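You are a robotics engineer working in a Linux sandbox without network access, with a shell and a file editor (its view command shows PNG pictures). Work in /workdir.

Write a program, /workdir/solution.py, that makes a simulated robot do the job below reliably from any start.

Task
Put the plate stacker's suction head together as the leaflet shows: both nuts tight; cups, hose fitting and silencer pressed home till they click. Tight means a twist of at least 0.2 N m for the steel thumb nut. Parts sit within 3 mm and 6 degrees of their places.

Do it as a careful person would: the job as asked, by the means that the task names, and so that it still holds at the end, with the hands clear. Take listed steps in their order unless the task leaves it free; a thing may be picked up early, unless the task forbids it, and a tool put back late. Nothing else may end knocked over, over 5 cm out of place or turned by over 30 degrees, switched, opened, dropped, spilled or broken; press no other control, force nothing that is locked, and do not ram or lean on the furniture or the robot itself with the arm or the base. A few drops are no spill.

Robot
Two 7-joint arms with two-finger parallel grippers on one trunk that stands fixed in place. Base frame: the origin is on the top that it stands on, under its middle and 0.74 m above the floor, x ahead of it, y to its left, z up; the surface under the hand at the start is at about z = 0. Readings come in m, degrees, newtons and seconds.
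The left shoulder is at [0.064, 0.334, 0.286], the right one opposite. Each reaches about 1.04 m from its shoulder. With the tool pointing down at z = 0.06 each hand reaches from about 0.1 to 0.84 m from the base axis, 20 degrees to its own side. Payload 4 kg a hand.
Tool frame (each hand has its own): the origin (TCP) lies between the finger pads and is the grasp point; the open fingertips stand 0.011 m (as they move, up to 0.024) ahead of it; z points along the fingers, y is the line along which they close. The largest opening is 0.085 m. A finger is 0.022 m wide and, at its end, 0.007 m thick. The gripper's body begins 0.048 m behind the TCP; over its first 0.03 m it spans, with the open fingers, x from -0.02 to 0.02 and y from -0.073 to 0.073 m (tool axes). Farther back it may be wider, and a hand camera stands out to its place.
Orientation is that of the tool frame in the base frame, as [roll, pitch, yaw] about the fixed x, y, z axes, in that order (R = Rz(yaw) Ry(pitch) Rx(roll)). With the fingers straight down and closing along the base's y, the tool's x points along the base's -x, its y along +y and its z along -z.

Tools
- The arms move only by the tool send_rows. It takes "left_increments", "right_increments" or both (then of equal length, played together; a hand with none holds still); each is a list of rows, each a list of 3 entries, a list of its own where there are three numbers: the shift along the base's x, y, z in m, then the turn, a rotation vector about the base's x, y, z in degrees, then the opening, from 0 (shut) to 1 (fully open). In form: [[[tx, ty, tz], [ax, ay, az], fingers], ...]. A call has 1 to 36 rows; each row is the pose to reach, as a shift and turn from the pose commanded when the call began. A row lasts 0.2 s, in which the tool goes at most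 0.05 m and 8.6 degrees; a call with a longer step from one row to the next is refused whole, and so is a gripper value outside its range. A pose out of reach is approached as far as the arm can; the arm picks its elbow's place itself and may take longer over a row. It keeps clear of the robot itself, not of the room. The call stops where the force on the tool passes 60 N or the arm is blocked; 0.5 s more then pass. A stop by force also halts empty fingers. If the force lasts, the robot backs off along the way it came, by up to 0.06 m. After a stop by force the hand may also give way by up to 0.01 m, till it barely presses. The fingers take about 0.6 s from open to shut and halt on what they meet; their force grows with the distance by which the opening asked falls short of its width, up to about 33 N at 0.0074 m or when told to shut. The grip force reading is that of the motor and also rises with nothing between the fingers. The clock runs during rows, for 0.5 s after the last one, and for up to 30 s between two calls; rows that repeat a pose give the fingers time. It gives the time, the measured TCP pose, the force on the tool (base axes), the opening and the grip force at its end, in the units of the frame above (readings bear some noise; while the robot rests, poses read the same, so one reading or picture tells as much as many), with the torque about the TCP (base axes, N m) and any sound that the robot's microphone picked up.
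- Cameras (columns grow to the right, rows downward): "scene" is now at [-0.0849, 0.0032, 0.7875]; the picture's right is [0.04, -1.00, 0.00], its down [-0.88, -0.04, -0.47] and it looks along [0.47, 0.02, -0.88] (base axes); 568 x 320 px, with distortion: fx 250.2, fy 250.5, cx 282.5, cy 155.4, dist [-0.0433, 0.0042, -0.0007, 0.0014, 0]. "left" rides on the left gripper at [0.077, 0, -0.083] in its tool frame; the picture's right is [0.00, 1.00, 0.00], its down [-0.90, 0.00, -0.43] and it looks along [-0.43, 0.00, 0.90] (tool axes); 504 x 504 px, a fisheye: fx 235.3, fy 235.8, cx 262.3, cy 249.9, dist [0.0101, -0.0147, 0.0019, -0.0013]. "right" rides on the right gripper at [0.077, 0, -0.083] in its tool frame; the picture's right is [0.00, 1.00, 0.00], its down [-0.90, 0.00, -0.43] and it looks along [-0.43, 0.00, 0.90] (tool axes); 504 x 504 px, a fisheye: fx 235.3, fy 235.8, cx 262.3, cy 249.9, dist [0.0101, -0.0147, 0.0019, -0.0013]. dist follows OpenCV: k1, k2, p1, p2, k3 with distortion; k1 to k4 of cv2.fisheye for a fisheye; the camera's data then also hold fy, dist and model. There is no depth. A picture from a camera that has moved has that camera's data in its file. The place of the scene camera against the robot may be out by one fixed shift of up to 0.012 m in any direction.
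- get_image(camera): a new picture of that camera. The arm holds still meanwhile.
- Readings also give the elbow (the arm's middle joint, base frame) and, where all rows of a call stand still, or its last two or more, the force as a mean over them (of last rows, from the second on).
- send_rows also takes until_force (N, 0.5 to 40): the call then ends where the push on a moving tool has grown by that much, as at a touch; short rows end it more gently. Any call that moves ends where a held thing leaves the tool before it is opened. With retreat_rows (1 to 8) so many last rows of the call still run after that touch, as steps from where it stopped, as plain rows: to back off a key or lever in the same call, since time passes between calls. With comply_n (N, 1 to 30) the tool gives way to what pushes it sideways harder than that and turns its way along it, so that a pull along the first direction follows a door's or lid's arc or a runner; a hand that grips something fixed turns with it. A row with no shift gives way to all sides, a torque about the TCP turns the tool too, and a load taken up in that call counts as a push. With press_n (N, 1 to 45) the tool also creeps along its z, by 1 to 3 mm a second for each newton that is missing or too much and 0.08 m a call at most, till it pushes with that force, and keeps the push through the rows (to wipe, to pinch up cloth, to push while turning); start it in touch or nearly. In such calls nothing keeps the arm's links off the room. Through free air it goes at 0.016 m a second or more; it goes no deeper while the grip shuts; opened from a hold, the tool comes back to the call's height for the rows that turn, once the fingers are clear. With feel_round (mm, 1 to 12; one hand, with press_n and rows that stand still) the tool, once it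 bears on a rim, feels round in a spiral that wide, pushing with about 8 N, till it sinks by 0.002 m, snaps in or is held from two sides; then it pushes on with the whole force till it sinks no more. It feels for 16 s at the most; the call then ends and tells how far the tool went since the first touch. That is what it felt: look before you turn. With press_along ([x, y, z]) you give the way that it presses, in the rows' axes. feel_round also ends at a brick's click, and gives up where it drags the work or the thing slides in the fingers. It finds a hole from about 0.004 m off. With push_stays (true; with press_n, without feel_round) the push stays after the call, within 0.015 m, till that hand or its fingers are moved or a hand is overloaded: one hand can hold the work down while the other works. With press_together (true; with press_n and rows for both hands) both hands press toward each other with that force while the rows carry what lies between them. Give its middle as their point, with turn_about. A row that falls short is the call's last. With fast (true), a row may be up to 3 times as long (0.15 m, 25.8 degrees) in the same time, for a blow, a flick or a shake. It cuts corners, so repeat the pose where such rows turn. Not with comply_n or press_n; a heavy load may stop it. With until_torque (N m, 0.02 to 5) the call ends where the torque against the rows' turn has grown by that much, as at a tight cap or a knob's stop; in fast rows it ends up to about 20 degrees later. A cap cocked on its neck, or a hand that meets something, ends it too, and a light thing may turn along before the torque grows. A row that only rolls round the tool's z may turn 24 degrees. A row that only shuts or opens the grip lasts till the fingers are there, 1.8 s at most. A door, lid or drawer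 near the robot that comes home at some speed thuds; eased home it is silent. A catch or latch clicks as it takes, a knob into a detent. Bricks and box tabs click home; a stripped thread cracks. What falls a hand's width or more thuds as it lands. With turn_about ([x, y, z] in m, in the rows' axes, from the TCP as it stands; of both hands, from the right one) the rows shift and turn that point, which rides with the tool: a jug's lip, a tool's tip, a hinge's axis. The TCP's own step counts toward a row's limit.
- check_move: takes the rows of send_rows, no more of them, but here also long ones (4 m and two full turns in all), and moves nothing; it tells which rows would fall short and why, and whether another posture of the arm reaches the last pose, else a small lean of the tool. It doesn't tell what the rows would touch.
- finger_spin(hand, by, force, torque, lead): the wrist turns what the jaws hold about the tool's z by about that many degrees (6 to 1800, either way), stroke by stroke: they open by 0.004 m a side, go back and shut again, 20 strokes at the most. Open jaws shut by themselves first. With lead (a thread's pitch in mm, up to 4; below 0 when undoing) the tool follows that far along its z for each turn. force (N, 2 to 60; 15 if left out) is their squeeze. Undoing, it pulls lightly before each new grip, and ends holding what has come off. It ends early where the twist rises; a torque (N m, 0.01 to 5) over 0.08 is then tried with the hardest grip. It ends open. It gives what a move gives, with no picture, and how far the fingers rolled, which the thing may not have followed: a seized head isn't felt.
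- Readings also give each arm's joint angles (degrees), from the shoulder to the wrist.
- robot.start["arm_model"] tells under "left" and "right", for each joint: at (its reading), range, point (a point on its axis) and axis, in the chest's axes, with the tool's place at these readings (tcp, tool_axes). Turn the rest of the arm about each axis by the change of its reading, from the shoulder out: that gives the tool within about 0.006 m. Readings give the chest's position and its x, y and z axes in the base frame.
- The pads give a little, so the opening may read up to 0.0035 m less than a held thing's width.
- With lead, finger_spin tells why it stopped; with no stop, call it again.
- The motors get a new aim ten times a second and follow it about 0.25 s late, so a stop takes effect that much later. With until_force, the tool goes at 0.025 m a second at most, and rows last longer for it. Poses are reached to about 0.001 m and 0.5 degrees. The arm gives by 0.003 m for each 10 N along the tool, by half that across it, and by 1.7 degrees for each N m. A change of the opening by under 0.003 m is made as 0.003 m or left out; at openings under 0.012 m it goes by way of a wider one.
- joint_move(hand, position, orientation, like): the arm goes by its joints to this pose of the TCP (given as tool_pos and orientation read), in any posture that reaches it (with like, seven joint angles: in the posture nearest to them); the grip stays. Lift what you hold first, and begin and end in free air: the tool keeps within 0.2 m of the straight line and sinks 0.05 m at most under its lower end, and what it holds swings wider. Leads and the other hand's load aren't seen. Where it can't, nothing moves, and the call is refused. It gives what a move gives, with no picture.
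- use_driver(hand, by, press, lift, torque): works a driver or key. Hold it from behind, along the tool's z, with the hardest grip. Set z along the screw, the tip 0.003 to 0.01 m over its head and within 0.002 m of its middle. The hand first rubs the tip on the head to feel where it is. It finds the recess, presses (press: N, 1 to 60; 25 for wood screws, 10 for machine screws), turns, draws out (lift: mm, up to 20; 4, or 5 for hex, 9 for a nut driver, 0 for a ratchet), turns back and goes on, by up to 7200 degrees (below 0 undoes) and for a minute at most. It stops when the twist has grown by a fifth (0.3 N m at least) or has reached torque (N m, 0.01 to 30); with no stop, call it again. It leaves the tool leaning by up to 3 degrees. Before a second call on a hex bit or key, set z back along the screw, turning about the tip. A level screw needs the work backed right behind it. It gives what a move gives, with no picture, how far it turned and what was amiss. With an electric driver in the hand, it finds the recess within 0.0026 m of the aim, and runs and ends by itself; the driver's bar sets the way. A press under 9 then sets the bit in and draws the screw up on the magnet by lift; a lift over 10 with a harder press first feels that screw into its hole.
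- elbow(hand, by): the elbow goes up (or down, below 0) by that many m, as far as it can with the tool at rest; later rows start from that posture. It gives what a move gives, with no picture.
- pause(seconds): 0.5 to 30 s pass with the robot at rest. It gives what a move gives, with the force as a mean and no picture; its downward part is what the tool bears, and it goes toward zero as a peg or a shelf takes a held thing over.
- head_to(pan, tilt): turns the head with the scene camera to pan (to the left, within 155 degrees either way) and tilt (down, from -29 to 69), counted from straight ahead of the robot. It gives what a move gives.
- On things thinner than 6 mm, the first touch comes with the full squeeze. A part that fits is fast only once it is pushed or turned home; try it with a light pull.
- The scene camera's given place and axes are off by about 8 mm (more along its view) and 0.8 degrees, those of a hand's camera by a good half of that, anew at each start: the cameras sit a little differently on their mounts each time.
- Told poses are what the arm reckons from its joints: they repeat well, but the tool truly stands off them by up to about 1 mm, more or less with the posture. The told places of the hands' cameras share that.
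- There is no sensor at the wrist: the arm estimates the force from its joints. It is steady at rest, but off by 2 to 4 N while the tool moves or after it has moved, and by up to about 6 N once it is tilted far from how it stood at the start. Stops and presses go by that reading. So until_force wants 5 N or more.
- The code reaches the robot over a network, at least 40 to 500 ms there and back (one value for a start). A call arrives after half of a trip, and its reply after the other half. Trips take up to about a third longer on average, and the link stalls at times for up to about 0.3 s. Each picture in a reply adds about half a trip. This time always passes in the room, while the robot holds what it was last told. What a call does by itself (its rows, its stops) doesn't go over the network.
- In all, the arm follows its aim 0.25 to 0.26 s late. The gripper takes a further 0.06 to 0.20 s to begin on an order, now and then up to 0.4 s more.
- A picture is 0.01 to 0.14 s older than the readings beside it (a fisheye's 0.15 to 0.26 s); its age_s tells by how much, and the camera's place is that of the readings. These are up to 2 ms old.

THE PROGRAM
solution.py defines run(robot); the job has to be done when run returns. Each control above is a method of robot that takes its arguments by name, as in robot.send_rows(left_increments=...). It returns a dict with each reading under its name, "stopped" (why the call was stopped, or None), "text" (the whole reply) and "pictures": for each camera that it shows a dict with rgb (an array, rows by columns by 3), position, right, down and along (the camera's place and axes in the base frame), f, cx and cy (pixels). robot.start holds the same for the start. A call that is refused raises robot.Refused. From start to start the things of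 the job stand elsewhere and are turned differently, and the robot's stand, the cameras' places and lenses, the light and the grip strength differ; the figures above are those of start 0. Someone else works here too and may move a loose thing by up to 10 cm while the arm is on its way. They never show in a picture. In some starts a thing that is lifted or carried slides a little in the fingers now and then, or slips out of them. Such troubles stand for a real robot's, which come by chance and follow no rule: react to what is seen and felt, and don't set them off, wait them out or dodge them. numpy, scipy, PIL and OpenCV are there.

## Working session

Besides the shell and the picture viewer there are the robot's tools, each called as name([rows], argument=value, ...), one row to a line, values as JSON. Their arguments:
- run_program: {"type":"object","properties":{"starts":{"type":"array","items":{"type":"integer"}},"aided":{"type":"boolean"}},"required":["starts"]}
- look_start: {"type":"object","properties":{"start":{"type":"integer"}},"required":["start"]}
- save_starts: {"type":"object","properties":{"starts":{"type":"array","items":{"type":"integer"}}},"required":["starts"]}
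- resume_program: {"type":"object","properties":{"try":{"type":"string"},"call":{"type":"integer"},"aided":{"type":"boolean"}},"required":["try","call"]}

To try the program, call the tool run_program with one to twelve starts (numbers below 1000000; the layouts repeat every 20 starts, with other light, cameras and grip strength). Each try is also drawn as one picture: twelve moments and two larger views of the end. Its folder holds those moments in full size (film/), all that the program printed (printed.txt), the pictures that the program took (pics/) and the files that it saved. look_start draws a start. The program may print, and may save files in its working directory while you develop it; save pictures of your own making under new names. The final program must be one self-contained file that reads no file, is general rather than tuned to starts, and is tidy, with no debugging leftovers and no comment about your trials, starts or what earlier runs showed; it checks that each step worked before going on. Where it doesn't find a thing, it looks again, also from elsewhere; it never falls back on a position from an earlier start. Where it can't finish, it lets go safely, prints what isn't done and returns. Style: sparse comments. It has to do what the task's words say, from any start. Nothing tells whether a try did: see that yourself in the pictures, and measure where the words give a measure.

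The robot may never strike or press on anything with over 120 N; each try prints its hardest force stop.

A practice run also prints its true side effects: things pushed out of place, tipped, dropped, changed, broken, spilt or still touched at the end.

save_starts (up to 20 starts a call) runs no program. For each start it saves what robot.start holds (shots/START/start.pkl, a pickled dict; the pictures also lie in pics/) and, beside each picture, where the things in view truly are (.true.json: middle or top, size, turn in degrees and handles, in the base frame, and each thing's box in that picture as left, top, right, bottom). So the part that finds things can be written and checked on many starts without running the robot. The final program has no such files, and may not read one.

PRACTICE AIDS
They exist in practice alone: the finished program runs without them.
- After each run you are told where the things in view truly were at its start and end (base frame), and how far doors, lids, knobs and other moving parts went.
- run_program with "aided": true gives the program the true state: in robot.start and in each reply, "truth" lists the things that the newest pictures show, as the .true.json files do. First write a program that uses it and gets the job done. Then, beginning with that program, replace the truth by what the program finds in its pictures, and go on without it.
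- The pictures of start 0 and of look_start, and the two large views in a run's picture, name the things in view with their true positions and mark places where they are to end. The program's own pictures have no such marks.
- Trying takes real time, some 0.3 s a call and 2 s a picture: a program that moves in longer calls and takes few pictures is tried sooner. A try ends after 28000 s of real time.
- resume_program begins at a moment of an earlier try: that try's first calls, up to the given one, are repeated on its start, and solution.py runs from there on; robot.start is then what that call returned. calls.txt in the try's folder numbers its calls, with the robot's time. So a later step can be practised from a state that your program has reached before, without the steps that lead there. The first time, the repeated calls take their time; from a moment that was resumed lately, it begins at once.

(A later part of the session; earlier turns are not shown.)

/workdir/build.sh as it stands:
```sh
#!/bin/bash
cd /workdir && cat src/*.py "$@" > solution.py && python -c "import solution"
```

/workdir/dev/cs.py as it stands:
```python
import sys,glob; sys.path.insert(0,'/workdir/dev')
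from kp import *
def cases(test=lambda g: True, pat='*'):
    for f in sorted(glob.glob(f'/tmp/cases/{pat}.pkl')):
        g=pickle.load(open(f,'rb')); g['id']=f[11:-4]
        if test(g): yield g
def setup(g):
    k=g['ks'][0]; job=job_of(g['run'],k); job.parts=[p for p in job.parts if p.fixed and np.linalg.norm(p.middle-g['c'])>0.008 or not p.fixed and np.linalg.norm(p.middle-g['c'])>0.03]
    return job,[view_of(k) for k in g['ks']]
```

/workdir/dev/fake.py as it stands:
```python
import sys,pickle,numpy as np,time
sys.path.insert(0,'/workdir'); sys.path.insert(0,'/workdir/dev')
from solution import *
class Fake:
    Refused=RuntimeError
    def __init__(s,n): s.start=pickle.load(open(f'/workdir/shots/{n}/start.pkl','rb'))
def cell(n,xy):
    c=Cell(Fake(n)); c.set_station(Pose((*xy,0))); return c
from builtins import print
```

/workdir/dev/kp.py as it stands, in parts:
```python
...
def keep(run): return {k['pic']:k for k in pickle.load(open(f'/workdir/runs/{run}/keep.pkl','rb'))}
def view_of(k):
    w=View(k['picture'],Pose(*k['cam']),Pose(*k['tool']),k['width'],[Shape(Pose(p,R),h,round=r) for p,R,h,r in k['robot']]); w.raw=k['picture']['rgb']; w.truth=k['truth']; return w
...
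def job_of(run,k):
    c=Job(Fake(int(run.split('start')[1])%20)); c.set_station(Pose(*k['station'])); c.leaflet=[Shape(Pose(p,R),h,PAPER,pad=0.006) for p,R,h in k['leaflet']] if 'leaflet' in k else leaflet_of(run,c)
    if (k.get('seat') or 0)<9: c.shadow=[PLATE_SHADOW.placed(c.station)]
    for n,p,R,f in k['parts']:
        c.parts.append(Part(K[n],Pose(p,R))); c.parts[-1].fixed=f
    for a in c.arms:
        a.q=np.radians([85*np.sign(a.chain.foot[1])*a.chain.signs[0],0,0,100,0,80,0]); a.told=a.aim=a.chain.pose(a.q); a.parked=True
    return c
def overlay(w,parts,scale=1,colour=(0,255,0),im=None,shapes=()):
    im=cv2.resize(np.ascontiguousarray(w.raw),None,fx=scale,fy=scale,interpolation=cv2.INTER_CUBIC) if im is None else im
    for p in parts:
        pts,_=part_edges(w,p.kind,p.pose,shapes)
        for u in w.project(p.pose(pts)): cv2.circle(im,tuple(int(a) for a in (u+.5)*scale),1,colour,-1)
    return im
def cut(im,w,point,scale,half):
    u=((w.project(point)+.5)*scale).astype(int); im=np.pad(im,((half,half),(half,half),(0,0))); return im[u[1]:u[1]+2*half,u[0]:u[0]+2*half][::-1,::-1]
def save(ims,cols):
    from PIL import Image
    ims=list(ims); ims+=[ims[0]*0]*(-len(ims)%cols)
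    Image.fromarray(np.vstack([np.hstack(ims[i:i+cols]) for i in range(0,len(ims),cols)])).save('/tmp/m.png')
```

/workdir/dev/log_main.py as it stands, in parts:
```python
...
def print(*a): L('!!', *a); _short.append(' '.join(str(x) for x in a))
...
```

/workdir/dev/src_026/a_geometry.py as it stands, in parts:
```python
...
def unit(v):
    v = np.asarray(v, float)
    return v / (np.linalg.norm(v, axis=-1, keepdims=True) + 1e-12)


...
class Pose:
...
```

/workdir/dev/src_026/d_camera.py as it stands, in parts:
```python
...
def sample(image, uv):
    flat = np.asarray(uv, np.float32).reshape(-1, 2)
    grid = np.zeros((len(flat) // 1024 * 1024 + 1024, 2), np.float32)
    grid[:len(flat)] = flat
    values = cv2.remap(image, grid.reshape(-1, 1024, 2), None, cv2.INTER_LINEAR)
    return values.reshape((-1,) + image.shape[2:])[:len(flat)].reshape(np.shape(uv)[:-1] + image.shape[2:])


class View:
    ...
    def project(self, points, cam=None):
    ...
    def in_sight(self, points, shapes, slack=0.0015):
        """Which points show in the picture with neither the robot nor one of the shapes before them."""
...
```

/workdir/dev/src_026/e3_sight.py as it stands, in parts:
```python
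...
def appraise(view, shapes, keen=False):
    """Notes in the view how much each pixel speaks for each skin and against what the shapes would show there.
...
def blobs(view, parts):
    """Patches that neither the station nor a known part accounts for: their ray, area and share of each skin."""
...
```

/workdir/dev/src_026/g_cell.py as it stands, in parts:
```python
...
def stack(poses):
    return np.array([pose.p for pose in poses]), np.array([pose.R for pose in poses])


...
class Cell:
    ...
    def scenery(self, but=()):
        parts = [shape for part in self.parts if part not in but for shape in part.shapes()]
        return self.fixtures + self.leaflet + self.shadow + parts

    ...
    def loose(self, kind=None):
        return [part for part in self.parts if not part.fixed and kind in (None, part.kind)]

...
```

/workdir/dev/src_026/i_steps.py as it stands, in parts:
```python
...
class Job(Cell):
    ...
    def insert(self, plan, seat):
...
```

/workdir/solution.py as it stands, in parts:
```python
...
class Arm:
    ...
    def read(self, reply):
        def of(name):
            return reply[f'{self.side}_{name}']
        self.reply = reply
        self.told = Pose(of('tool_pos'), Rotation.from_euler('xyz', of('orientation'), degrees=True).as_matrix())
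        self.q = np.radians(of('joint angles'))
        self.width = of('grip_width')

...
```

```bash
cd /workdir; cat src/i_steps.py
```

```text
# ---------------------------------------------------------------- the steps of the leaflet

class Seat:
    """Where a part goes, in the station's frame.

    Its foot passes the height rim, comes to rest at stop when it is lowered, and is at home at foot.
    """

    def __init__(self, kind, place, rim, foot, stop=None):
        self.kind, self.home = kind, Pose((*place, foot), about_z(90))
        self.pose = Pose((*place, stop or foot), about_z(90))
        self.depth = rim - self.pose.p[2]
        self.rise = self.depth + 0.03


SEATS = [
    Seat(FILTER, (0, 0), BAR_TOP, 0.028),
    *[Seat(BUSH, place, BAR_TOP, 0.029) for place in BORES],
    *[Seat(STEM, place, 0.061, 0.035) for place in BORES],
    Seat(PLATE, (0, 0), STEM_TOP, PLATE_SEAT),
    *[Seat(NUT, place, STUD_TOP, PLATE_TOP, 0.08) for place in STUDS],
    *[Seat(CUP, place, STEM_TOP, 0.091) for place in BORES],
    Seat(FITTING, AIR_IN, BAR_TOP, 0.0395),
    Seat(SILENCER, EXHAUST, BAR_TOP, 0.0395),
]
CLICKING = (CUP, FITTING, SILENCER)
PITCH = 1.25
TWIST, LEAST_TWIST = 0.45, 0.35
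PLAY = 0.0035
TRIES = 20
PROBES = sorted(((1.4 * (a + b % 2 / 2) * MM, 1.2 * b * MM) for a in range(-4, 5) for b in range(-2, 3)),
                key=lambda probe: np.hypot(probe[0] / 2, probe[1]))[1:25]


class Job(Cell):
    """Takes the parts to their seats one by one, and sorts out what goes wrong on the way."""

    def __init__(self, robot):
        super().__init__(robot)
        self.taken_at, self.attempt, self.doubt = None, Pose(), False

    def begin(self):
        for _ in range(3):
            try:
                return self.survey()
            except Trouble as trouble:
                print(f'survey: {trouble}')
                self.recover()
        raise Trouble('the station could not be measured')

    def fit(self, seat):
        near, self.failed, self.cleared, self.doubt = self.station(seat.pose.p), [], [], False
        if seat.kind is PLATE:
            self.plate.fixed, self.shadow = False, []
        for _ in range(TRIES):
            try:
                plan = self.approach(seat, near)
                near = plan.place.part.p
                if plan.aim == 'drag':
                    self.drag(plan)
                    continue
                self.grip(plan, seat.kind)
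                if plan.aim == 'seat':
                    return self.insert(plan, seat)
                self.set_down(plan.arm, plan.place)
                self.doubt = False
            except Trouble as trouble:
                print(f'{seat.kind.name}: {trouble}')
                self.failed.append(self.attempt)
                near = next((arm.pose.p for arm in self.arms if not arm.parked), near)
                self.recover()
                if self.dropped_in(seat, near):
                    return None
        raise Trouble(f'the {seat.kind.name} could not be fitted')

    def recover(self):
        """Lifts the hand clear and puts back what it still holds."""
        self.views = []
        for arm in self.arms:
            with contextlib.suppress(Trouble):
                if not arm.parked:
                    arm.rise(0.04)
                if arm.held:
                    self.set_down(arm, self.taken_at)
            with contextlib.suppress(Trouble):
                if arm.held:
                    arm.descend(arm.goal.shifted(-arm.goal.p[2] * EZ), 6)
                    self.release(arm, arm.width + 0.008 + 2 * arm.held.kind.give)

    def dropped_in(self, seat, near):
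        """Looks over the place of a mishap; where the part is in its seat all the same, it is finished there."""
        part = Part(seat.kind, self.station * seat.home, True)
        view = np.linalg.norm((near - part.middle)[:2]) < 0.06 and self.look_at(part.pose.p, 0.22)
        for z in np.arange(0, seat.pose.p[2] - seat.home.p[2] + 0.001, 0.0035) if view else ():
            if shows_at(view, Part(seat.kind, part.pose.shifted(z * EZ)), self.scenery(self.loose())):
                self.parts = [p for p in self.parts if p.fixed or np.linalg.norm((p.middle - part.middle)[:2]) > 0.012]
                try:
                    if seat.kind is NUT:
                        self.retighten(part, z)
                    self.push_home(part)
                    return True
                except Trouble as trouble:
                    print(f'{seat.kind.name}: {trouble}')
                    self.recover()
                    break
        if view and seat.kind is PLATE and not shows_at(view, Part(FILTER, self.station * SEATS[0].home), self.fixtures):
            self.parts += list(filter(self.is_new, perched(view, self.station, self.scenery())))
        self.scan(seat.kind, near * (1, 1, 0), 0.25)
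        return False

    def choose(self, seat, near):
        """A part for the seat and a plan for it. One that does not stand as it should is examined first."""
        self.attempt = Pose()
        for part in self.candidates(seat.kind, near):
            self.attempt = Pose(part.middle)
            plan = (part.sure or part.upright and not self.failed) and Planner(self, part).best(seat)
            if not plan and not part.racked:
                part = self.examine(part)
                plan = part and part.kind is seat.kind and Planner(self, part).best(seat)
            if plan:
                return plan, part
        raise Trouble('none was found that can be taken')

    def measured(self, kind, place):
        part = min(self.loose(kind), key=lambda part: np.linalg.norm(part.middle - place), default=None)
        if not part or np.linalg.norm(part.middle - place) > 0.025:
            raise Trouble('it is not where it was seen')
        if measure(self.views, part, [other for other in self.loose() if other is not part], self.scenery([part])) < 0.25:
            self.parts.remove(part)
            raise Trouble('it does not show from close by')
        part.askew |= self.doubt
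        return part

    def hover(self, arm, stance):
        self.attempt = stance.tool
        if not arm.held and arm.width > stance.opening + 0.003:
            arm.set_width(stance.opening)
        self.travel(arm, stance.q)
        if not arm.held and arm.width < stance.opening - 0.001:
            arm.set_width(stance.opening)

    def approach(self, seat, near):
        """Goes over a part, measures it from close by and plans anew."""
        plan, part = self.choose(seat, near)
        for _ in range(3):
            arm = plan.arm
            self.hover(arm, plan.pick)
            self.observe(self.look(arm))
            part = self.measured(seat.kind, part.middle)
            plan = Planner(self, part).best(seat)
            if not plan:
                self.parts.remove(part)
                raise Trouble('there is no way to take it')
            if plan.arm is arm and np.abs(plan.pick.q - arm.q).max() < 0.6:
                break
        self.hover(plan.arm, plan.pick)
        self.parts.remove(part)
        return plan

    def drag(self, plan):
        arm, start, end = plan.arm, plan.pick.tool, plan.place.tool
        arm.line(start.shifted(0.03 * EZ), 0.012)
        if abs(arm.descend(start.shifted(-0.007 * EZ)) - 0.005) > 0.004:
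            raise Trouble('the fingertips did not meet its top')
        end = Pose(np.r_[end.p[:2], arm.pose.p[2] - 0.0015], end.R)
        arm.line(end.shifted((start.p - end.p) * (1, 1, 0)))
        arm.line(end, 0.004, until_force=25)
        arm.rise(HOVER)
        self.views = []

    def grip(self, plan, kind):
        arm, stance, grasp = plan.arm, plan.pick, plan.grasp
        arm.line(stance.tool.shifted(0.03 * EZ), 0.012)
        if arm.descend(stance.tool, 10) > 0.002:
            raise Trouble('the fingers met something on the way down')
        arm.line(stance.tool, hold=1)
        arm.set_width(0)
        if not -0.003 < grasp.width - arm.width < min(grasp.width / 4, 0.007) + 0.002 + kind.give:
            arm.set_width(stance.opening)
            raise Trouble('the fingers did not close on it')
        arm.held, self.taken_at = Part(kind, grasp.tool.inv()), stance
        arm.rise(HOVER)

    def release(self, arm, opening):
        arm.held = None
        arm.set_width(opening)
        arm.rise(HOVER)

    def set_down(self, arm, stance):
        part = Part(arm.held.kind, stance.tool * arm.held.pose)
        part.sure = arm.held.sure or part.kind is STEM and part.upright
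        self.hover(arm, stance)
        arm.line(stance.tool.shifted(0.03 * EZ), 0.012)
        arm.descend(stance.tool.shifted(-0.002 * EZ), 6)
        self.release(arm, stance.opening)
        self.parts.append(part)
        self.views = []

    def insert(self, plan, seat):
        arm, kind, short = plan.arm, seat.kind, plan.grasp.short
        self.hover(arm, plan.place)
        view = self.look(arm)
        view.robot += [shape.placed(arm.pose) for shape in arm.held.shapes()]
        tool = plan.place.tool.shifted(bar_offset(view, self.station, self.scenery()))
        arm.snapped = False
        left = self.lower(arm, tool, seat.depth - short)
        for force in (12, 18, 24, 30) if kind in CLICKING and not short else ():
            if not arm.snapped:
                arm.press(force)
        if kind is NUT:
            self.tighten(arm)
        self.release(arm, plan.place.opening)
        part = Part(kind, self.station * seat.home, True)
        seen = shows_at(self.look(arm), part, self.scenery())
        if seen and (arm.snapped if kind in CLICKING else left < PLAY):
            part.fixed = True
            self.parts.append(part)
        else:
            self.push_home(part, arm.snapped)

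    def lower(self, arm, tool, depth):
        """Lowers the held part, trying a little aside where it bears early. Returns what is left of the way."""
        kind, across = arm.held.kind, unit(tool.R[:, 1] * (1, 1, 0))
        beyond = 0.0055 if kind is NUT else 0.002
        spot = centre = tool.shifted(-beyond * EZ)
        arm.line(tool.shifted((depth + 0.012) * EZ), 0.01, hold=1)
        left, lowest, probes = arm.descend(spot) - beyond, depth, PROBES
        while left > PLAY and not arm.snapped and (kind is PLATE or depth - left < 0.008):
            if left < lowest - 0.004:
                centre, lowest, probes = spot, left, PROBES
            arm.rise(0.003 if probes else depth)
            if not probes:
                self.doubt = True
                raise Trouble('it did not go in')
            (a, b), *probes = probes
            spot = centre.shifted(a * np.cross(across, EZ) + b * across)
            arm.line(Pose(np.r_[spot.p[:2], arm.goal.p[2]], tool.R), hold=1)
            left = arm.descend(spot, step=0.0015) - beyond
        if left < -PLAY:
            arm.rise(depth + 0.01)
            arm.held = Part(kind, arm.held.pose * Pose(kind.length * EZ, DOWN), True)
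            raise Trouble('it is upside down and finds no thread')
        return 0.0 if arm.snapped else left

    def tighten(self, arm):
        """Spins the nut down till the twist has risen twice running; a grip that skids is asked for a little less."""
        place, rises, twist = arm.pose.p - 0.001 * EZ, 0, TWIST
        arm.held = None
        for _ in range(12):
            reply = arm.call('finger_spin', None, hand=arm.side, by=720, lead=PITCH, torque=twist)
            rises, rolled_by = rises + 1 if 'twist' in str(reply['stopped']) else 0, abs(reply['fingers rolled'])
            arm.set_width(NUT.width + 0.012)
            if rises == 2:
                return
            if not rises and rolled_by < 700:
                twist = max(twist - 0.05, LEAST_TWIST)
            place[2] = max(PLATE_TOP + 0.0055 + fingertip(NUT.width), place[2] - rolled_by / 360 * PITCH * MM)
            arm.line(Pose(place, turn(np.cross(arm.pose.axis, -EZ)) @ arm.pose.R), 0.004)
        raise Trouble('it does not get tight')

    def retighten(self, part, height):
        """Tries a nut on its stud with a light pull and tightens it; one that comes up is listed as loose."""
        arm, stance = self.over(part, Grasp(tool_at(attitude(), 0.006, NUT.width, 0, 0), NUT.width), 0.006)
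        if arm.descend(stance.tool) > 0.002:
            raise Trouble('the fingers met something on the way down')
        arm.set_width(0)
        holds = arm.line(stance.tool.shifted(0.007 * EZ), 0.001, until_force=10)['stopped']
        arm.descend(stance.tool)
        if not holds:
            self.release(arm, stance.opening)
            part.pose, self.doubt = part.pose.shifted(height * EZ), True
            self.parts.append(part)
            raise Trouble('it is not on the thread')
        self.tighten(arm)
        arm.rise(HOVER)

    def over(self, part, grasp, margin):
        """Brings a hand close over a part in its seat."""
        arm, stance = best_hand(self, free_stances(grasp, rolled(part.kind, part.pose), self.scenery(), (margin,)))
        if not stance:
            raise Trouble('its top is out of reach')
        self.hover(arm, stance)
        arm.line(stance.tool.shifted(0.03 * EZ), 0.012)
        return arm, stance

    def push_home(self, part, clicked=False):
        """Presses on the top of a part in its seat with the shut fingers, and feels whether it is at its height."""
        arm, stance = self.over(part, Grasp(tool_at(attitude(), part.kind.length, 0.0, 0, 0), 0.0), 0.0)
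        arm.snapped = clicked or part.kind not in CLICKING
        height = arm.descend(stance.tool.shifted(-0.006 * EZ)) - 0.006
        for force in (14, 22, 30, 38):
            if -PLAY < height and (not arm.snapped or height > 0.002 and force < 20):
                arm.press(force)
                height = arm.pose.p[2] - stance.tool.p[2]
        arm.rise(HOVER + max(0.0, -height))
        if height < -PLAY:
            raise Trouble('it is not in its seat')
        self.parts.append(part)
        if height > 0.0025 or not arm.snapped and height > 0.0008:
            part.pose = part.pose.shifted(height * EZ)
            raise Trouble('it does not go home')
        part.fixed = True


def run(robot):
    job, left = Job(robot), list(SEATS)
    try:
        job.begin()
        while left:
            job.fit(left[0])
            left.pop(0)
    except Exception as trouble:
        print(f'Stopped: {trouble}.')
        job.recover()
    for arm in job.arms:
        with contextlib.suppress(Trouble):
            job.park(arm)
    print('Not done: ' + ', '.join(seat.kind.name for seat in left) + '.' if left else 'The suction head is assembled.')
```

```bash
cd /workdir; ls runs/026_start516 | head; ls runs/026_start516/pics | wc -l; cat dev/t_ex5.py | head -60; grep -n "nut" runs/026_start516/log.txt | head -40; cat dev/log_main.py
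```

```text
calls.txt
film
film.png
keep.pkl
log.txt
pics
printed.txt
solution.py
256
"""scrutinise on given pictures: RUN KIND x y z(mm, station) pic pic pic"""
import sys; sys.path.insert(0,'/workdir/dev')
from cs import *
import solution as S
run=sys.argv[1]; kind=K[sys.argv[2]]; ks=keep(run); ims=[]
for spec in sys.argv[3:]:
    pics=list(map(int,spec.split(','))); k=ks[pics[0]]; job=job_of(run,k); views=[view_of(ks[n]) for n in pics]
    T=[t for n in pics for t in ks[n]['truth'] if kind.name in t['name']]; v=views[0]
    t=min(T,key=lambda t:np.linalg.norm(np.cross(t['centre']-v.cam.p,v.cam.axis))); c=np.array(t['centre'])
    job.parts=[p for p in job.parts if p.fixed or np.linalg.norm(p.middle-c)>0.025]
    fx=job.scenery(job.loose()); others=job.loose()
    for v in views: appraise(v,fx,True)
    s=Part(kind,Pose(c+(0.002,-0.002,0)-kind.length/2*EZ)); H=[]; _r=S.refine
    def rf(vs,p,shapes,*a):
        r=_r(vs,p,shapes,*a); taken={v:covered(v,others) for v in views}
        col=support(vs,p.kind,p.pose,np.zeros((1,3)),taken)[0]; gap=clearance(shapes,p.surface(0.004)[None])[0]
        H.append((col*r*np.exp(min(gap+.0015,0)/.006),p,r,col,col/sum(len(paint(v,p.kind,p.pose)[0]) for v in vs),gap)); return r
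    S.refine=rf; res=scrutinise(views,s,[kind],fx,others); S.refine=_r
    print(spec,'truth tilt',t['tilt'],np.round(job.station.local(c)*1e3),'result',bool(res)); H.sort(key=lambda h:-h[0])
    near=min(H,key=lambda h: np.linalg.norm(h[1].middle-c)*1e3+abs(angle(h[1].pose.axis,EZ)-t['tilt'])/4)
    for m,p,r,col,mean,gap in H[:3]+[near]: print('   ',p.kind.name,'askew' if p.askew else '',round(angle(p.pose.axis,EZ)),np.round((p.middle-c)*1e3,1),'share %.2f col %.0f mean %.2f gap %.1f'%(r,col,mean,gap*1e3))
    sc=1 if kind is PLATE else 3
    ims+=[cut(overlay(v,[res or near[1]],sc),v,c,sc,130) for v in views]
    for v in views:
        g=np.float32(v.gain); best=g[1:].argmax(0)+1; pal=np.array([(0,0,0),(200,200,200),(90,90,160),(255,255,0),(255,160,0),(160,80,0),(0,0,255),(255,0,0)],np.uint8)
        m=pal[best]*np.clip(g[1:].max(0)/2,0,1)[...,None]; ims.append(cut(cv2.resize(np.uint8(m),None,fx=sc,fy=sc,interpolation=0),v,c,sc,130))
save(ims,6)
17:station [289.8, -39.5, 0.0] [[0.0, 0.0, -0.1], [0.3, 1.4, 0.3]] Counter({'plunger stem': 4, 'guide bush': 2, 'suction cup': 2, 'thumb nut': 2, 'keeper plate': 1, 'dust filter': 1, 'hose fitting': 1})
251:== thumb nut [0.0, 78.0, 80.0] cpu 44
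255:   measured thumb nut [-91.7, -208.5, 8.0] tilt 0 share 0.85  truth-belief [-0.1, 0.1, 0.0] tilt 0
262:## DROP thumb nut -0.02 [-91.7, -209.1, 79.8]
265:!! thumb nut: it slipped out of the fingers
269:   scanned [-91.7, -208.8, 0.0] [(' nut', [169.0, -171.0, 8.0]), (' nut', [-92.0, -208.0, 8.0])]
273:   examined thumb nut [-91.6, -208.8, 7.7] -> ('thumb nut', [-91.6, -208.8, 7.7], 'tilt', 0, '') truth-belief [-0.1, -0.7, 0.3] tilt 0
277:   measured thumb nut [-91.6, -208.8, 7.7] tilt 0 share 0.94  truth-belief [-0.2, -0.7, 0.3] tilt 0
284:!! thumb nut: the fingers did not close on it
288:   scanned [-91.2, -209.2, 0.0] [(' nut', [169.0, -171.0, 8.0]), (' nut', [-107.0, -271.0, 8.0])]
293:   examined thumb nut [168.0, -170.7, 8.0] -> ('thumb nut', [168.0, -170.7, 8.0], 'tilt', 0, '') truth-belief [0.2, -0.8, 0.0] tilt 0
297:   measured thumb nut [167.9, -170.7, 8.4] tilt 0 share 0.93  truth-belief [0.3, -0.8, -0.4] tilt 0
331:== thumb nut [0.0, -78.0, 80.0] cpu 60
335:   measured thumb nut [-106.8, -269.1, 7.8] tilt 0 share 0.9  truth-belief [-0.0, -0.4, 0.2] tilt 0
342:## DROP thumb nut 0.75 [-16.5, -133.0, 131.7]
345:!! thumb nut: it slipped out of the fingers
360:   examined thumb nut [4.2, -93.7, 64.5] -> None truth-belief [-21.0, -39.8, -4.5] tilt 0
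370:   examined thumb nut [-50.1, -144.6, 12.5] -> None truth-belief [33.3, 11.1, 47.5] tilt 0
386:   examined thumb nut [17.8, 81.3, 59.7] -> None truth-belief [-17.6, -3.8, 20.3] tilt 0
397:## FAILED thumb nut


NAMES = {'hose fitting': FITTING, 'dust filter': FILTER, 'guide bush': BUSH, 'plunger stem': STEM, 'steel thumb nut': NUT, 'suction cup': CUP, 'keeper plate': PLATE, 'silencer': SILENCER}
import time as _t, pickle as _p, builtins as _b, traceback as _tb
_log = []
def L(*a): _log.append(' '.join(str(x) for x in a))
def print(*a): L('!!', *a); _short.append(' '.join(str(x) for x in a))
_short = []
def mm(v): return np.round(np.asarray(v) * 1e3, 1).tolist()
_S = dict(n=0, truth=None, pics=0, keep=[])
def _wrap(owner, name, after):
    f = owner[name] if isinstance(owner, dict) else getattr(owner, name)
    def g(*a, **k):
        r = f(*a, **k); after(r, *a, **k); return r
    if isinstance(owner, dict): owner[name] = g
    else: setattr(owner, name, g)
def _call(r, arm, control, aim, **k):
    _S['n'] += 1
    extra = {x: str(r[x])[-150:].split('; the commanded')[0].replace('the force on the tool changed by as much as was asked', 'F') if x != 'stopped' else str(r[x]).split('; the commanded')[0].replace('the force on the tool changed by as much as was asked', 'F')[:200] for x in r if not x.startswith(('stops so', 'stopped ', 'left_', 'right_', 'chest', 'head')) and x not in ('pictures', 'truth', 'text', 't') and 'joints allow' not in x and r[x]}
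    opts = {x: v for x, v in k.items() if x not in ('hand', 'position', 'orientation', 'like', 'press_along') and 'increments' not in x}
    if control != 'joint_move' or extra:
        L(f"  c{_S['n']} t{r['t']:.0f} {arm.side[0]} {control[:9]} {opts or ''} p{mm(arm.pose.p - _S['job'].station.p) if _S['job'].station else ''} F{np.round(r[arm.side + '_wrist_force']).tolist()} w{arm.width * 1e3:.1f}", extra or '')
_wrap(Arm, 'call', _call)
class _Cap(BaseException): pass
CAP = 3000
_acall = Arm.call
def _acall2(arm, control, aim, **k):
    if arm.reply['t'] > CAP: raise _Cap()
    try: return _acall(arm, control, aim, **k)
    except Refusal as e:
        L('  refused', arm.side, str(e)[:230], np.degrees(arm.q).round().tolist(), np.round(k.get('like', [])).tolist()); raise
Arm.call = _acall2
def _near(kind, p):
    t = [x for x in _S['truth'] or [] if NAMES.get(x['name']) is kind]
    if not t: return ''
    x = min(t, key=lambda x: np.linalg.norm(p - x['centre']))
    return f"truth-belief {mm(x['centre'] - p)} tilt {x['tilt']}"
def _look(v, job, arm):
    L(f"  c{_S['n']} pic {_S['pics']} {arm.side}")
    if arm.held:
        p = Part(arm.held.kind, arm.pose * arm.held.pose); L('   in hand', _near(p.kind, p.middle))
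    _S['keep'].append(dict(picture=_S['picture'], truth=_S['truth'], pic=_S['pics'], cam=(v.cam.p, v.cam.R), tool=(v.tool.p, v.tool.R), width=v.width,
        robot=[(s.pose.p, s.pose.R, s.half, s.round) for s in v.robot], held=arm.held and (arm.held.kind.name, arm.held.pose.p, arm.held.pose.R),
        station=job.station and (job.station.p, job.station.R), seat=_S.get('seat'), leaflet=[(s.pose.p, s.pose.R, s.half) for s in job.leaflet], mishaps=len(job.failed), n=_S['n'], parts=[(p.kind.name, p.pose.p, p.pose.R, p.fixed) for p in job.parts]))
_wrap(Cell, 'look', _look)
_wrap(globals(), 'measure', lambda r, views, part, *a: L('   measured', part.kind.name, mm(part.middle - _S['job'].station.p), 'tilt', round(angle(part.pose.axis, EZ)), 'share', round(r, 2), 'askew' * bool(part.askew), _near(part.kind, part.middle)))
_wrap(Planner, 'best', lambda r, planner, seat: L('   plan', r and f"{r.arm.side} {r.aim} tilt {angle(r.grasp.tool.axis, -EZ):.0f} short {r.grasp.short * 1e3:.1f} low {r.grasp.low * 1e3:.1f} open {r.pick.opening * 1e3:.0f} cost {r.cost:.1f}" + (f' onward {r.onward:.1f} to {mm(r.place.part.p - planner.cell.station.p)} {r.place.part.axis.round(1)}' if r.aim != 'seat' else '')))
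_wrap(globals(), 'bar_offset', lambda r, *a: np.abs(r).max() > 0.001 and L('   bar offset', mm(r)))
def _shows(r, view, part, shapes):
    t = Part(part.kind, part.pose); share = refine([view], t, shapes, np.r_[0.0007, 0.0007, 0.002, np.radians([1, 1, 0.3])], (2.5, 1.5))
    if r or abs(part.middle[2] - 0.0385) > 0.001: L('   shows', r, round(share, 2), mm(t.middle - part.middle), _near(part.kind, part.middle))
_wrap(globals(), 'shows_at', _shows)
_wrap(Cell, 'examine', lambda r, job, s: L('   examined', s.kind.name, mm(s.middle - job.station.p), '->', r and (r.kind.name, mm(r.middle - job.station.p), 'tilt', round(angle(r.pose.axis, EZ)), 'askew' * bool(r.askew)), _near((r or s).kind, (r or s).middle)))
_wrap(Cell, 'scan', lambda r, job, kind, p, *a: L('   scanned', mm(p - job.station.p), [(q.kind.name[-4:], np.round(mm(q.middle - job.station.p)).tolist()) for q in job.loose(kind)]))
_wrap(Job, 'lower', lambda r, *a: L('   left', mm(r)))
_wrap(Job, 'survey', lambda r, job: L('station', mm(job.station.p), [mm(a.bias) for a in job.arms], collections.Counter(p.kind.name for p in job.parts)))
_fit = Job.fit
def _fit2(job, seat):
    _S['seat'] = SEATS.index(seat); L('==', seat.kind.name, mm(seat.pose.p), 'cpu', round(_t.process_time())); return _fit(job, seat)
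Job.fit = _fit2
_init = Job.__init__
def _init2(job, robot):
    _S['job'] = job; _init(job, robot)
Job.__init__ = _init2
_run = run
def run(robot):
    class Proxy:
        def __getattr__(s, k): return getattr(robot, k)
        def get_image(s, camera):
            r = robot.get_image(camera=camera); _S['n'] += 1; _S['pics'] += 1
            _S['truth'], _S['picture'] = r.get('truth'), r['pictures'][camera]; return r
    t = _t.time()
    try: _run(Proxy())
    except _Cap: print('DEV TIME CAP')
    except Exception: print(_tb.format_exc())
    finally:
        open('log.txt', 'w').write('\n'.join(_log) + '\n')
        for k in _S['keep']: k['picture'] = {a: b for a, b in k['picture'].items()}
        _p.dump(_S['keep'], open('keep.pkl', 'wb'))
        _b.print('\n'.join(_short[-_S.get('tail', 8):]), '| t', round(max(a.reply['t'] for a in _S['job'].arms)), 'calls', _S['n'], 'real', round(_t.time() - t), 'cpu', round(_t.process_time()))
```

```bash
cd /workdir; sed -n 340,400p runs/026_start516/log.txt | cut -c1-200; cat dev/cs.py; cat dev/kp.py | head -50
```

```text
  c352 t1021 l send_rows  p[-106.5, -269.3, 28.5] F[0.0, 1.0, 1.0] w23.9 
  c353 t1023 l send_rows  p[-106.3, -268.8, 79.3] F[0.0, 2.0, -1.0] w23.9 
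## DROP thumb nut 0.75 [-16.5, -133.0, 131.7]
  c355 t1028 l send_rows  p[-16.5, -132.6, 131.5] F[1.0, 0.0, 1.0] w35.9 
  c356 t1029 l send_rows  p[-16.5, -132.6, 131.4] F[1.0, 0.0, 1.0] w0.0 
!! thumb nut: it slipped out of the fingers
  c357 t1031 l send_rows  p[-16.7, -133.1, 171.6] F[-1.0, 2.0, 2.0] w0.0 
  c359 t1034 l send_rows  p[-39.8, -78.5, 215.0] F[-0.0, 1.0, 2.0] w85.3 
  c360 pic 62 left
   shows False 0.06 [-0.1, 0.3, 0.0] truth-belief [-16.6, -55.5, -20.5] tilt 0
   shows False 0.04 [0.2, 0.3, -0.4] truth-belief [-16.6, -55.5, -24.0] tilt 0
   shows False 0.06 [0.3, -0.8, -0.2] truth-belief [-16.6, -55.5, -27.5] tilt 0
  c362 pic 63 left
   scanned [-16.5, -132.6, 0.0] []
  c364 pic 64 left
   scanned [-16.5, -132.6, 0.0] []
  c366 pic 65 left
  c368 pic 66 left
  c370 pic 67 left
  c372 pic 68 left
   examined thumb nut [4.2, -93.7, 64.5] -> None truth-belief [-21.0, -39.8, -4.5] tilt 0
   scanned [-0.2, -100.0, 0.0] []
  c374 pic 69 left
   scanned [-140.2, -99.7, 0.0] []
  c376 pic 70 left
   scanned [-0.6, -300.0, 0.0] []
  c378 pic 71 left
  c380 pic 72 left
  c383 pic 73 left
  c387 pic 74 left
   examined thumb nut [-50.1, -144.6, 12.5] -> None truth-belief [33.3, 11.1, 47.5] tilt 0
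   scanned [149.8, -100.3, 0.0] []
  c390 pic 75 left
   scanned [-140.6, -299.7, 0.0] []
  c392 pic 76 left
   scanned [0.2, 100.0, 0.0] []
  c395 pic 77 left
   scanned [149.4, -300.3, 0.0] []
  c398 pic 78 left
   scanned [-139.8, 100.3, 0.0] []
  c401 pic 79 left
   scanned [-300.2, -99.4, 0.0] []
  c403 pic 80 left
  c405 pic 81 left
  c407 pic 82 left
  c409 pic 83 left
   examined thumb nut [17.8, 81.3, 59.7] -> None truth-belief [-17.6, -3.8, 20.3] tilt 0
   scanned [150.2, 99.7, 0.0] []
  c411 pic 84 left
   scanned [299.8, -100.6, 0.0] []
  c416 t1198 r send_rows  p[-304.1, -420.4, 143.3] F[-1.0, -1.0, 1.0] w84.8 
  c417 pic 85 right
   scanned [-300.6, -299.4, 0.0] []
  c420 pic 86 right
   scanned [299.4, -300.6, 0.0] []
  c423 pic 87 right
   scanned [-299.8, 100.6, 0.0] []
## FAILED thumb nut
  c424 t1229 r send_rows  p[-191.5, 159.5, 183.5] F[-1.0, 1.0, -1.0] w84.8 
== suction cup [17.0, 36.0, 91.0] cpu 86
   plan left seat tilt 0 short 0.0 low 13.0 open 42 cost 0.8
import sys,glob; sys.path.insert(0,'/workdir/dev')
from kp import *
def cases(test=lambda g: True, pat='*'):
    for f in sorted(glob.glob(f'/tmp/cases/{pat}.pkl')):
        g=pickle.load(open(f,'rb')); g['id']=f[11:-4]
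        if test(g): yield g
def setup(g):
    k=g['ks'][0]; job=job_of(g['run'],k); job.parts=[p for p in job.parts if p.fixed and np.linalg.norm(p.middle-g['c'])>0.008 or not p.fixed and np.linalg.norm(p.middle-g['c'])>0.03]
    return job,[view_of(k) for k in g['ks']]
import sys; sys.path.insert(0,'/workdir/dev')
from fake import *
K={k.name:k for k in (FILTER,BUSH,STEM,NUT,CUP,FITTING,SILENCER,PLATE)}
def keep(run): return {k['pic']:k for k in pickle.load(open(f'/workdir/runs/{run}/keep.pkl','rb'))}
def view_of(k):
    w=View(k['picture'],Pose(*k['cam']),Pose(*k['tool']),k['width'],[Shape(Pose(p,R),h,round=r) for p,R,h,r in k['robot']]); w.raw=k['picture']['rgb']; w.truth=k['truth']; return w
def leaflet_of(run,c):
    import os
    f=f'/tmp/cases/leaflet_{run}.p'
    if not os.path.exists(f):
        ks=keep(run); lf=find_leaflet([appraise(view_of(ks[n]),c.fixtures) for n in [n for n in sorted(ks) if n>=10 and not ks[n]['held']][:30]],c.station); pickle.dump((lf.p,lf.R),open(f,'wb'))
    return leaflet_shapes(Pose(*pickle.load(open(f,'rb'))))
def job_of(run,k):
    c=Job(Fake(int(run.split('start')[1])%20)); c.set_station(Pose(*k['station'])); c.leaflet=[Shape(Pose(p,R),h,PAPER,pad=0.006) for p,R,h in k['leaflet']] if 'leaflet' in k else leaflet_of(run,c)
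    if (k.get('seat') or 0)<9: c.shadow=[PLATE_SHADOW.placed(c.station)]
    for n,p,R,f in k['parts']:
        c.parts.append(Part(K[n],Pose(p,R))); c.parts[-1].fixed=f
    for a in c.arms:
        a.q=np.radians([85*np.sign(a.chain.foot[1])*a.chain.signs[0],0,0,100,0,80,0]); a.told=a.aim=a.chain.pose(a.q); a.parked=True
    return c
def overlay(w,parts,scale=1,colour=(0,255,0),im=None,shapes=()):
    im=cv2.resize(np.ascontiguousarray(w.raw),None,fx=scale,fy=scale,interpolation=cv2.INTER_CUBIC) if im is None else im
    for p in parts:
        pts,_=part_edges(w,p.kind,p.pose,shapes)
        for u in w.project(p.pose(pts)): cv2.circle(im,tuple(int(a) for a in (u+.5)*scale),1,colour,-1)
    return im
def cut(im,w,point,scale,half):
    u=((w.project(point)+.5)*scale).astype(int); im=np.pad(im,((half,half),(half,half),(0,0))); return im[u[1]:u[1]+2*half,u[0]:u[0]+2*half][::-1,::-1]
def save(ims,cols):
    from PIL import Image
    ims=list(ims); ims+=[ims[0]*0]*(-len(ims)%cols)
    Image.fromarray(np.vstack([np.hstack(ims[i:i+cols]) for i in range(0,len(ims),cols)])).save('/tmp/m.png')
```

```bash
cd /workdir; ./build.sh; cat > dev/t_516.py <<'EOF'
import sys; sys.path.insert(0,'/workdir/dev')
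from cs import *
run='026_start516'; ks=keep(run); ims=[]
pal=np.array([(0,0,0),(200,200,200),(90,90,160),(255,255,0),(255,160,0),(160,80,0),(0,0,255),(255,0,0)],np.uint8)
for n in map(int,sys.argv[1:]):
    k=ks[n]; job=job_of(run,k); v=view_of(k)
    c=job.station((-0.017,-0.1335,0.06))
    fx=job.scenery(job.loose()); appraise(v,fx,True)
    print(n,[(np.round(a*1e4,1),np.round(s,1)) for r,a,s in blobs(v,job.loose())])
    sc=3
    ims.append(cut(overlay(v,[],sc),v,c,sc,160))
    g=np.float32(v.gain); best=g[1:].argmax(0)+1
    m=pal[best]*np.clip(g[1:].max(0)/2,0,1)[...,None]; ims.append(cut(cv2.resize(np.uint8(m),None,fx=sc,fy=sc,interpolation=0),v,c,sc,160))
save(ims,4)
EOF
python dev/t_516.py 63 64 65 69 70 71
```

```text
63 []
64 []
65 [(np.float64(3.6), array([0. , 0.5, 0.5, 0. , 0. , 0. , 0. , 0. ]))]
69 []
70 []
71 [(np.float64(1.6), array([0. , 0.4, 0.6, 0. , 0. , 0. , 0. , 0. ])), (np.float64(2.2), array([0. , 0.8, 0. , 0.2, 0. , 0. , 0. , 0. ]))]
```

View /tmp/m.png

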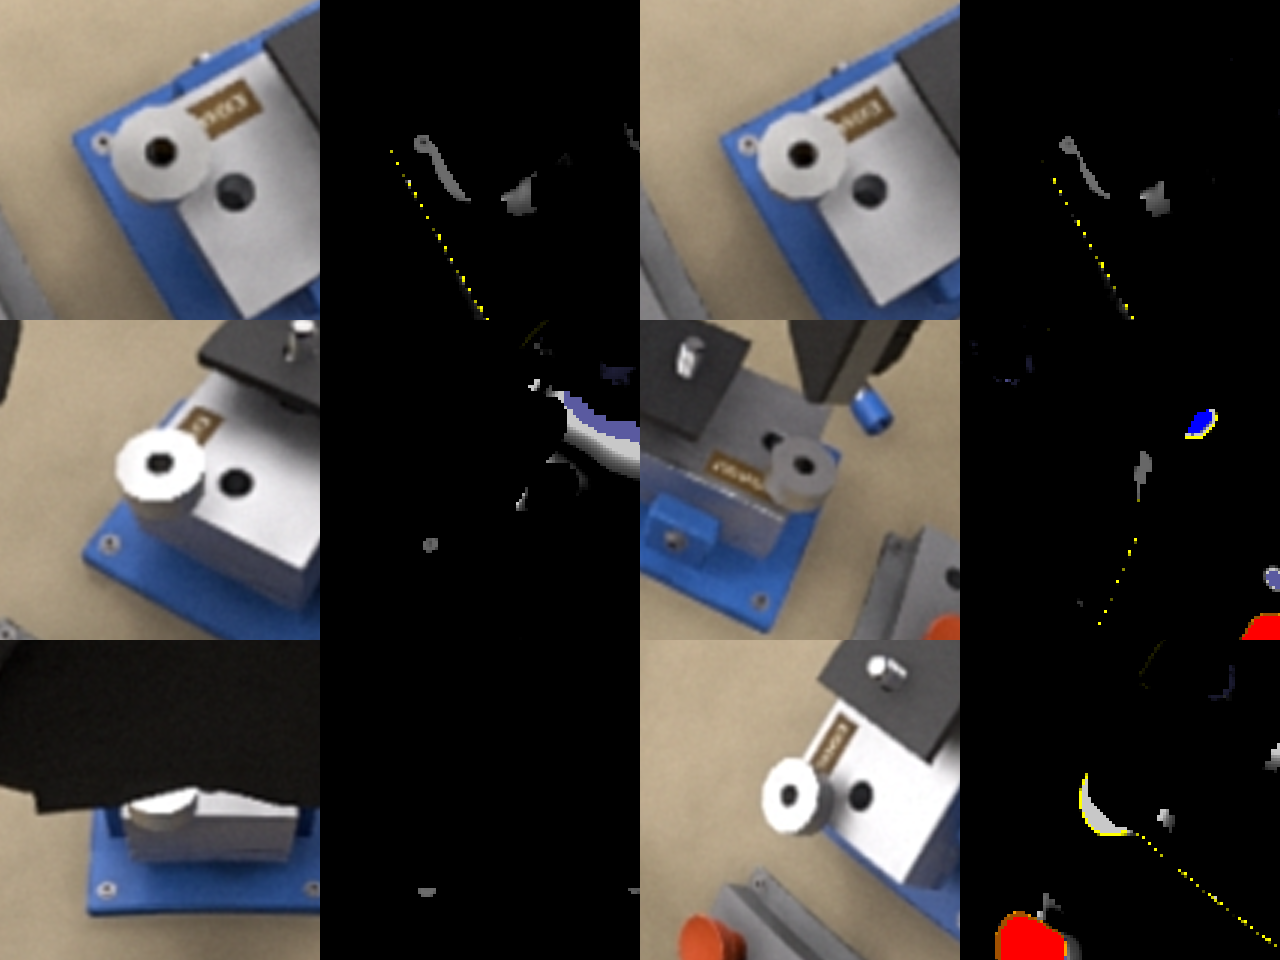

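```bash
cd /workdir; ls runs | tail -30 | tr '\n' ' '; cat > dev/t_lab.py <<'EOF'
import sys,glob; sys.path.insert(0,'/workdir/dev')
from cs import *
ims=[]
for run in ['026_start516','026_start502','026_start500']:
    try: ks=keep(run)
    except Exception as e: print(e); continue
    for y0 in (0.119,-0.119):
        best=[]
        for n,k in ks.items():
            if not k['station'] or n<9 or k['held']: continue
            st=Pose(*k['station']); v=view_of(k); c=st((-0.023,y0,0.052))
            if v.in_sight(c[None],[])[0]: best.append((np.linalg.norm(v.cam.p-c)/max(0.1,(unit(v.cam.p-c)[2]))**2,n))
        n=min(best)[1]; k=ks[n]; st=Pose(*k['station']); v=view_of(k)
        x,y=np.meshgrid(np.arange(-0.04,0.0,0.0001),np.arange(y0-0.025,y0+0.025,0.0001),indexing='ij')
        im=np.uint8(sample(np.float32(v.raw),v.project(st(np.stack([x,y,0*x+0.052],-1)))))[:400,:500].copy()
        for a in range(0,400,50): im[a,:12]=255
        for a in range(0,500,50): im[:12,a]=255
        ims.append(im)
save(ims,2)
EOF
python dev/t_lab.py
```

```text
024_start307 024_start310 024_start313 024_start317 024_start318 024_start319 025_start400 025_start401 025_start404 025_start406 025_start407 025_start408 025_start409 025_start411 025_start413 025_start415 025_start418 025_start419 026_start500 026_start502 026_start503 026_start504 026_start506 026_start508 026_start510 026_start512 026_start513 026_start514 026_start516 026_start517 
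```

View /tmp/m.png

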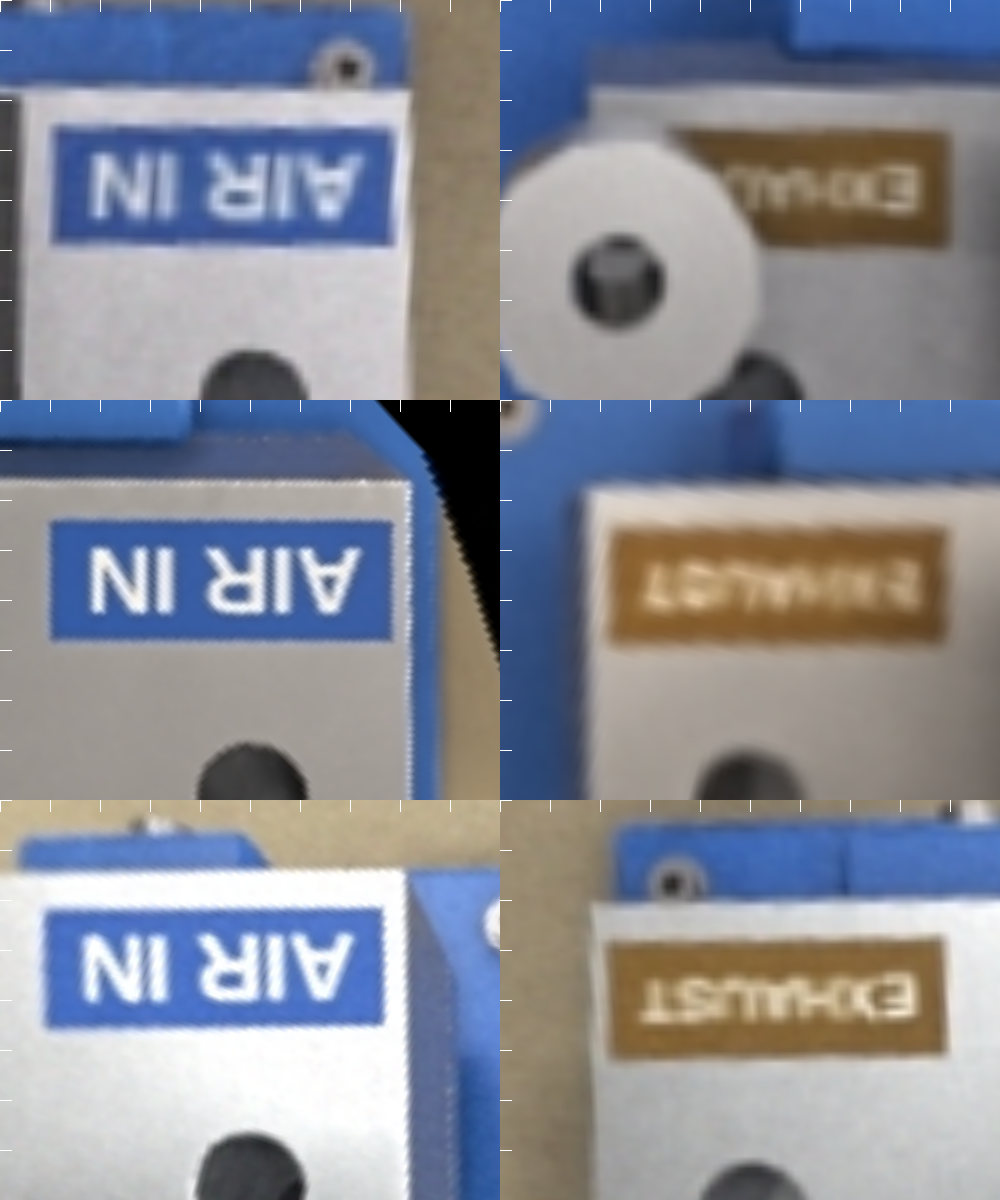

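```bash
cd /workdir; awk 'length>120 {print FILENAME": "FNR": "length}' src/*.py; python - <<'EOF'
import ast,re,collections
s=open('/workdir/solution.py').read(); t=ast.parse(s)
names=set()
for n in ast.walk(t):
    if isinstance(n,(ast.FunctionDef,ast.ClassDef)): names.add(n.name)
    if isinstance(n,ast.Name) and isinstance(n.ctx,ast.Store): names.add(n.id)
    if isinstance(n,ast.Attribute) and isinstance(n.ctx,ast.Store): names.add(n.attr)
loads=collections.Counter()
for n in ast.walk(t):
    if isinstance(n,ast.Name) and isinstance(n.ctx,ast.Load): loads[n.id]+=1
    if isinstance(n,ast.Attribute) and isinstance(n.ctx,ast.Load): loads[n.attr]+=1
print([n for n in names if not loads[n] and not n.startswith('__')])
for f in ast.walk(t):
    if isinstance(f,ast.FunctionDef):
        used={n.id for n in ast.walk(f) if isinstance(n,ast.Name) and isinstance(n.ctx,ast.Load)}
        un=[a.arg for a in f.args.args if a.arg not in used and a.arg!='self']+[n.id for n in ast.walk(f) if isinstance(n,ast.Name) and isinstance(n.ctx,ast.Store) and n.id not in used and n.id!='_']
        if un: print(f.name,un)
EOF
python -m pyflakes solution.py 2>&1 | head; python -m pycodestyle --max-line-length=125 solution.py 2>&1 | head
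```

```text
src/c_shapes.py: 115: 122
src/c_shapes.py: 151: 124
src/e2_parts.py: 38: 121
src/e2_parts.py: 52: 122
src/e2_parts.py: 94: 122
src/e2_parts.py: 114: 125
src/e2_parts.py: 138: 124
src/e2_parts.py: 151: 123
src/e3_sight.py: 49: 121
src/e3_sight.py: 75: 122
src/e3_sight.py: 258: 125
src/e3_sight.py: 302: 123
src/e3_sight.py: 308: 121
src/f_arm.py: 93: 123
src/g_cell.py: 192: 125
src/g_cell.py: 304: 121
src/g_cell.py: 322: 123
src/h_planner.py: 138: 121
src/h_planner.py: 174: 126
src/i_steps.py: 108: 121
src/i_steps.py: 130: 122
['_', 'run']
python3.13: No module named pyflakes
python3.13: No module named pycodestyle
```

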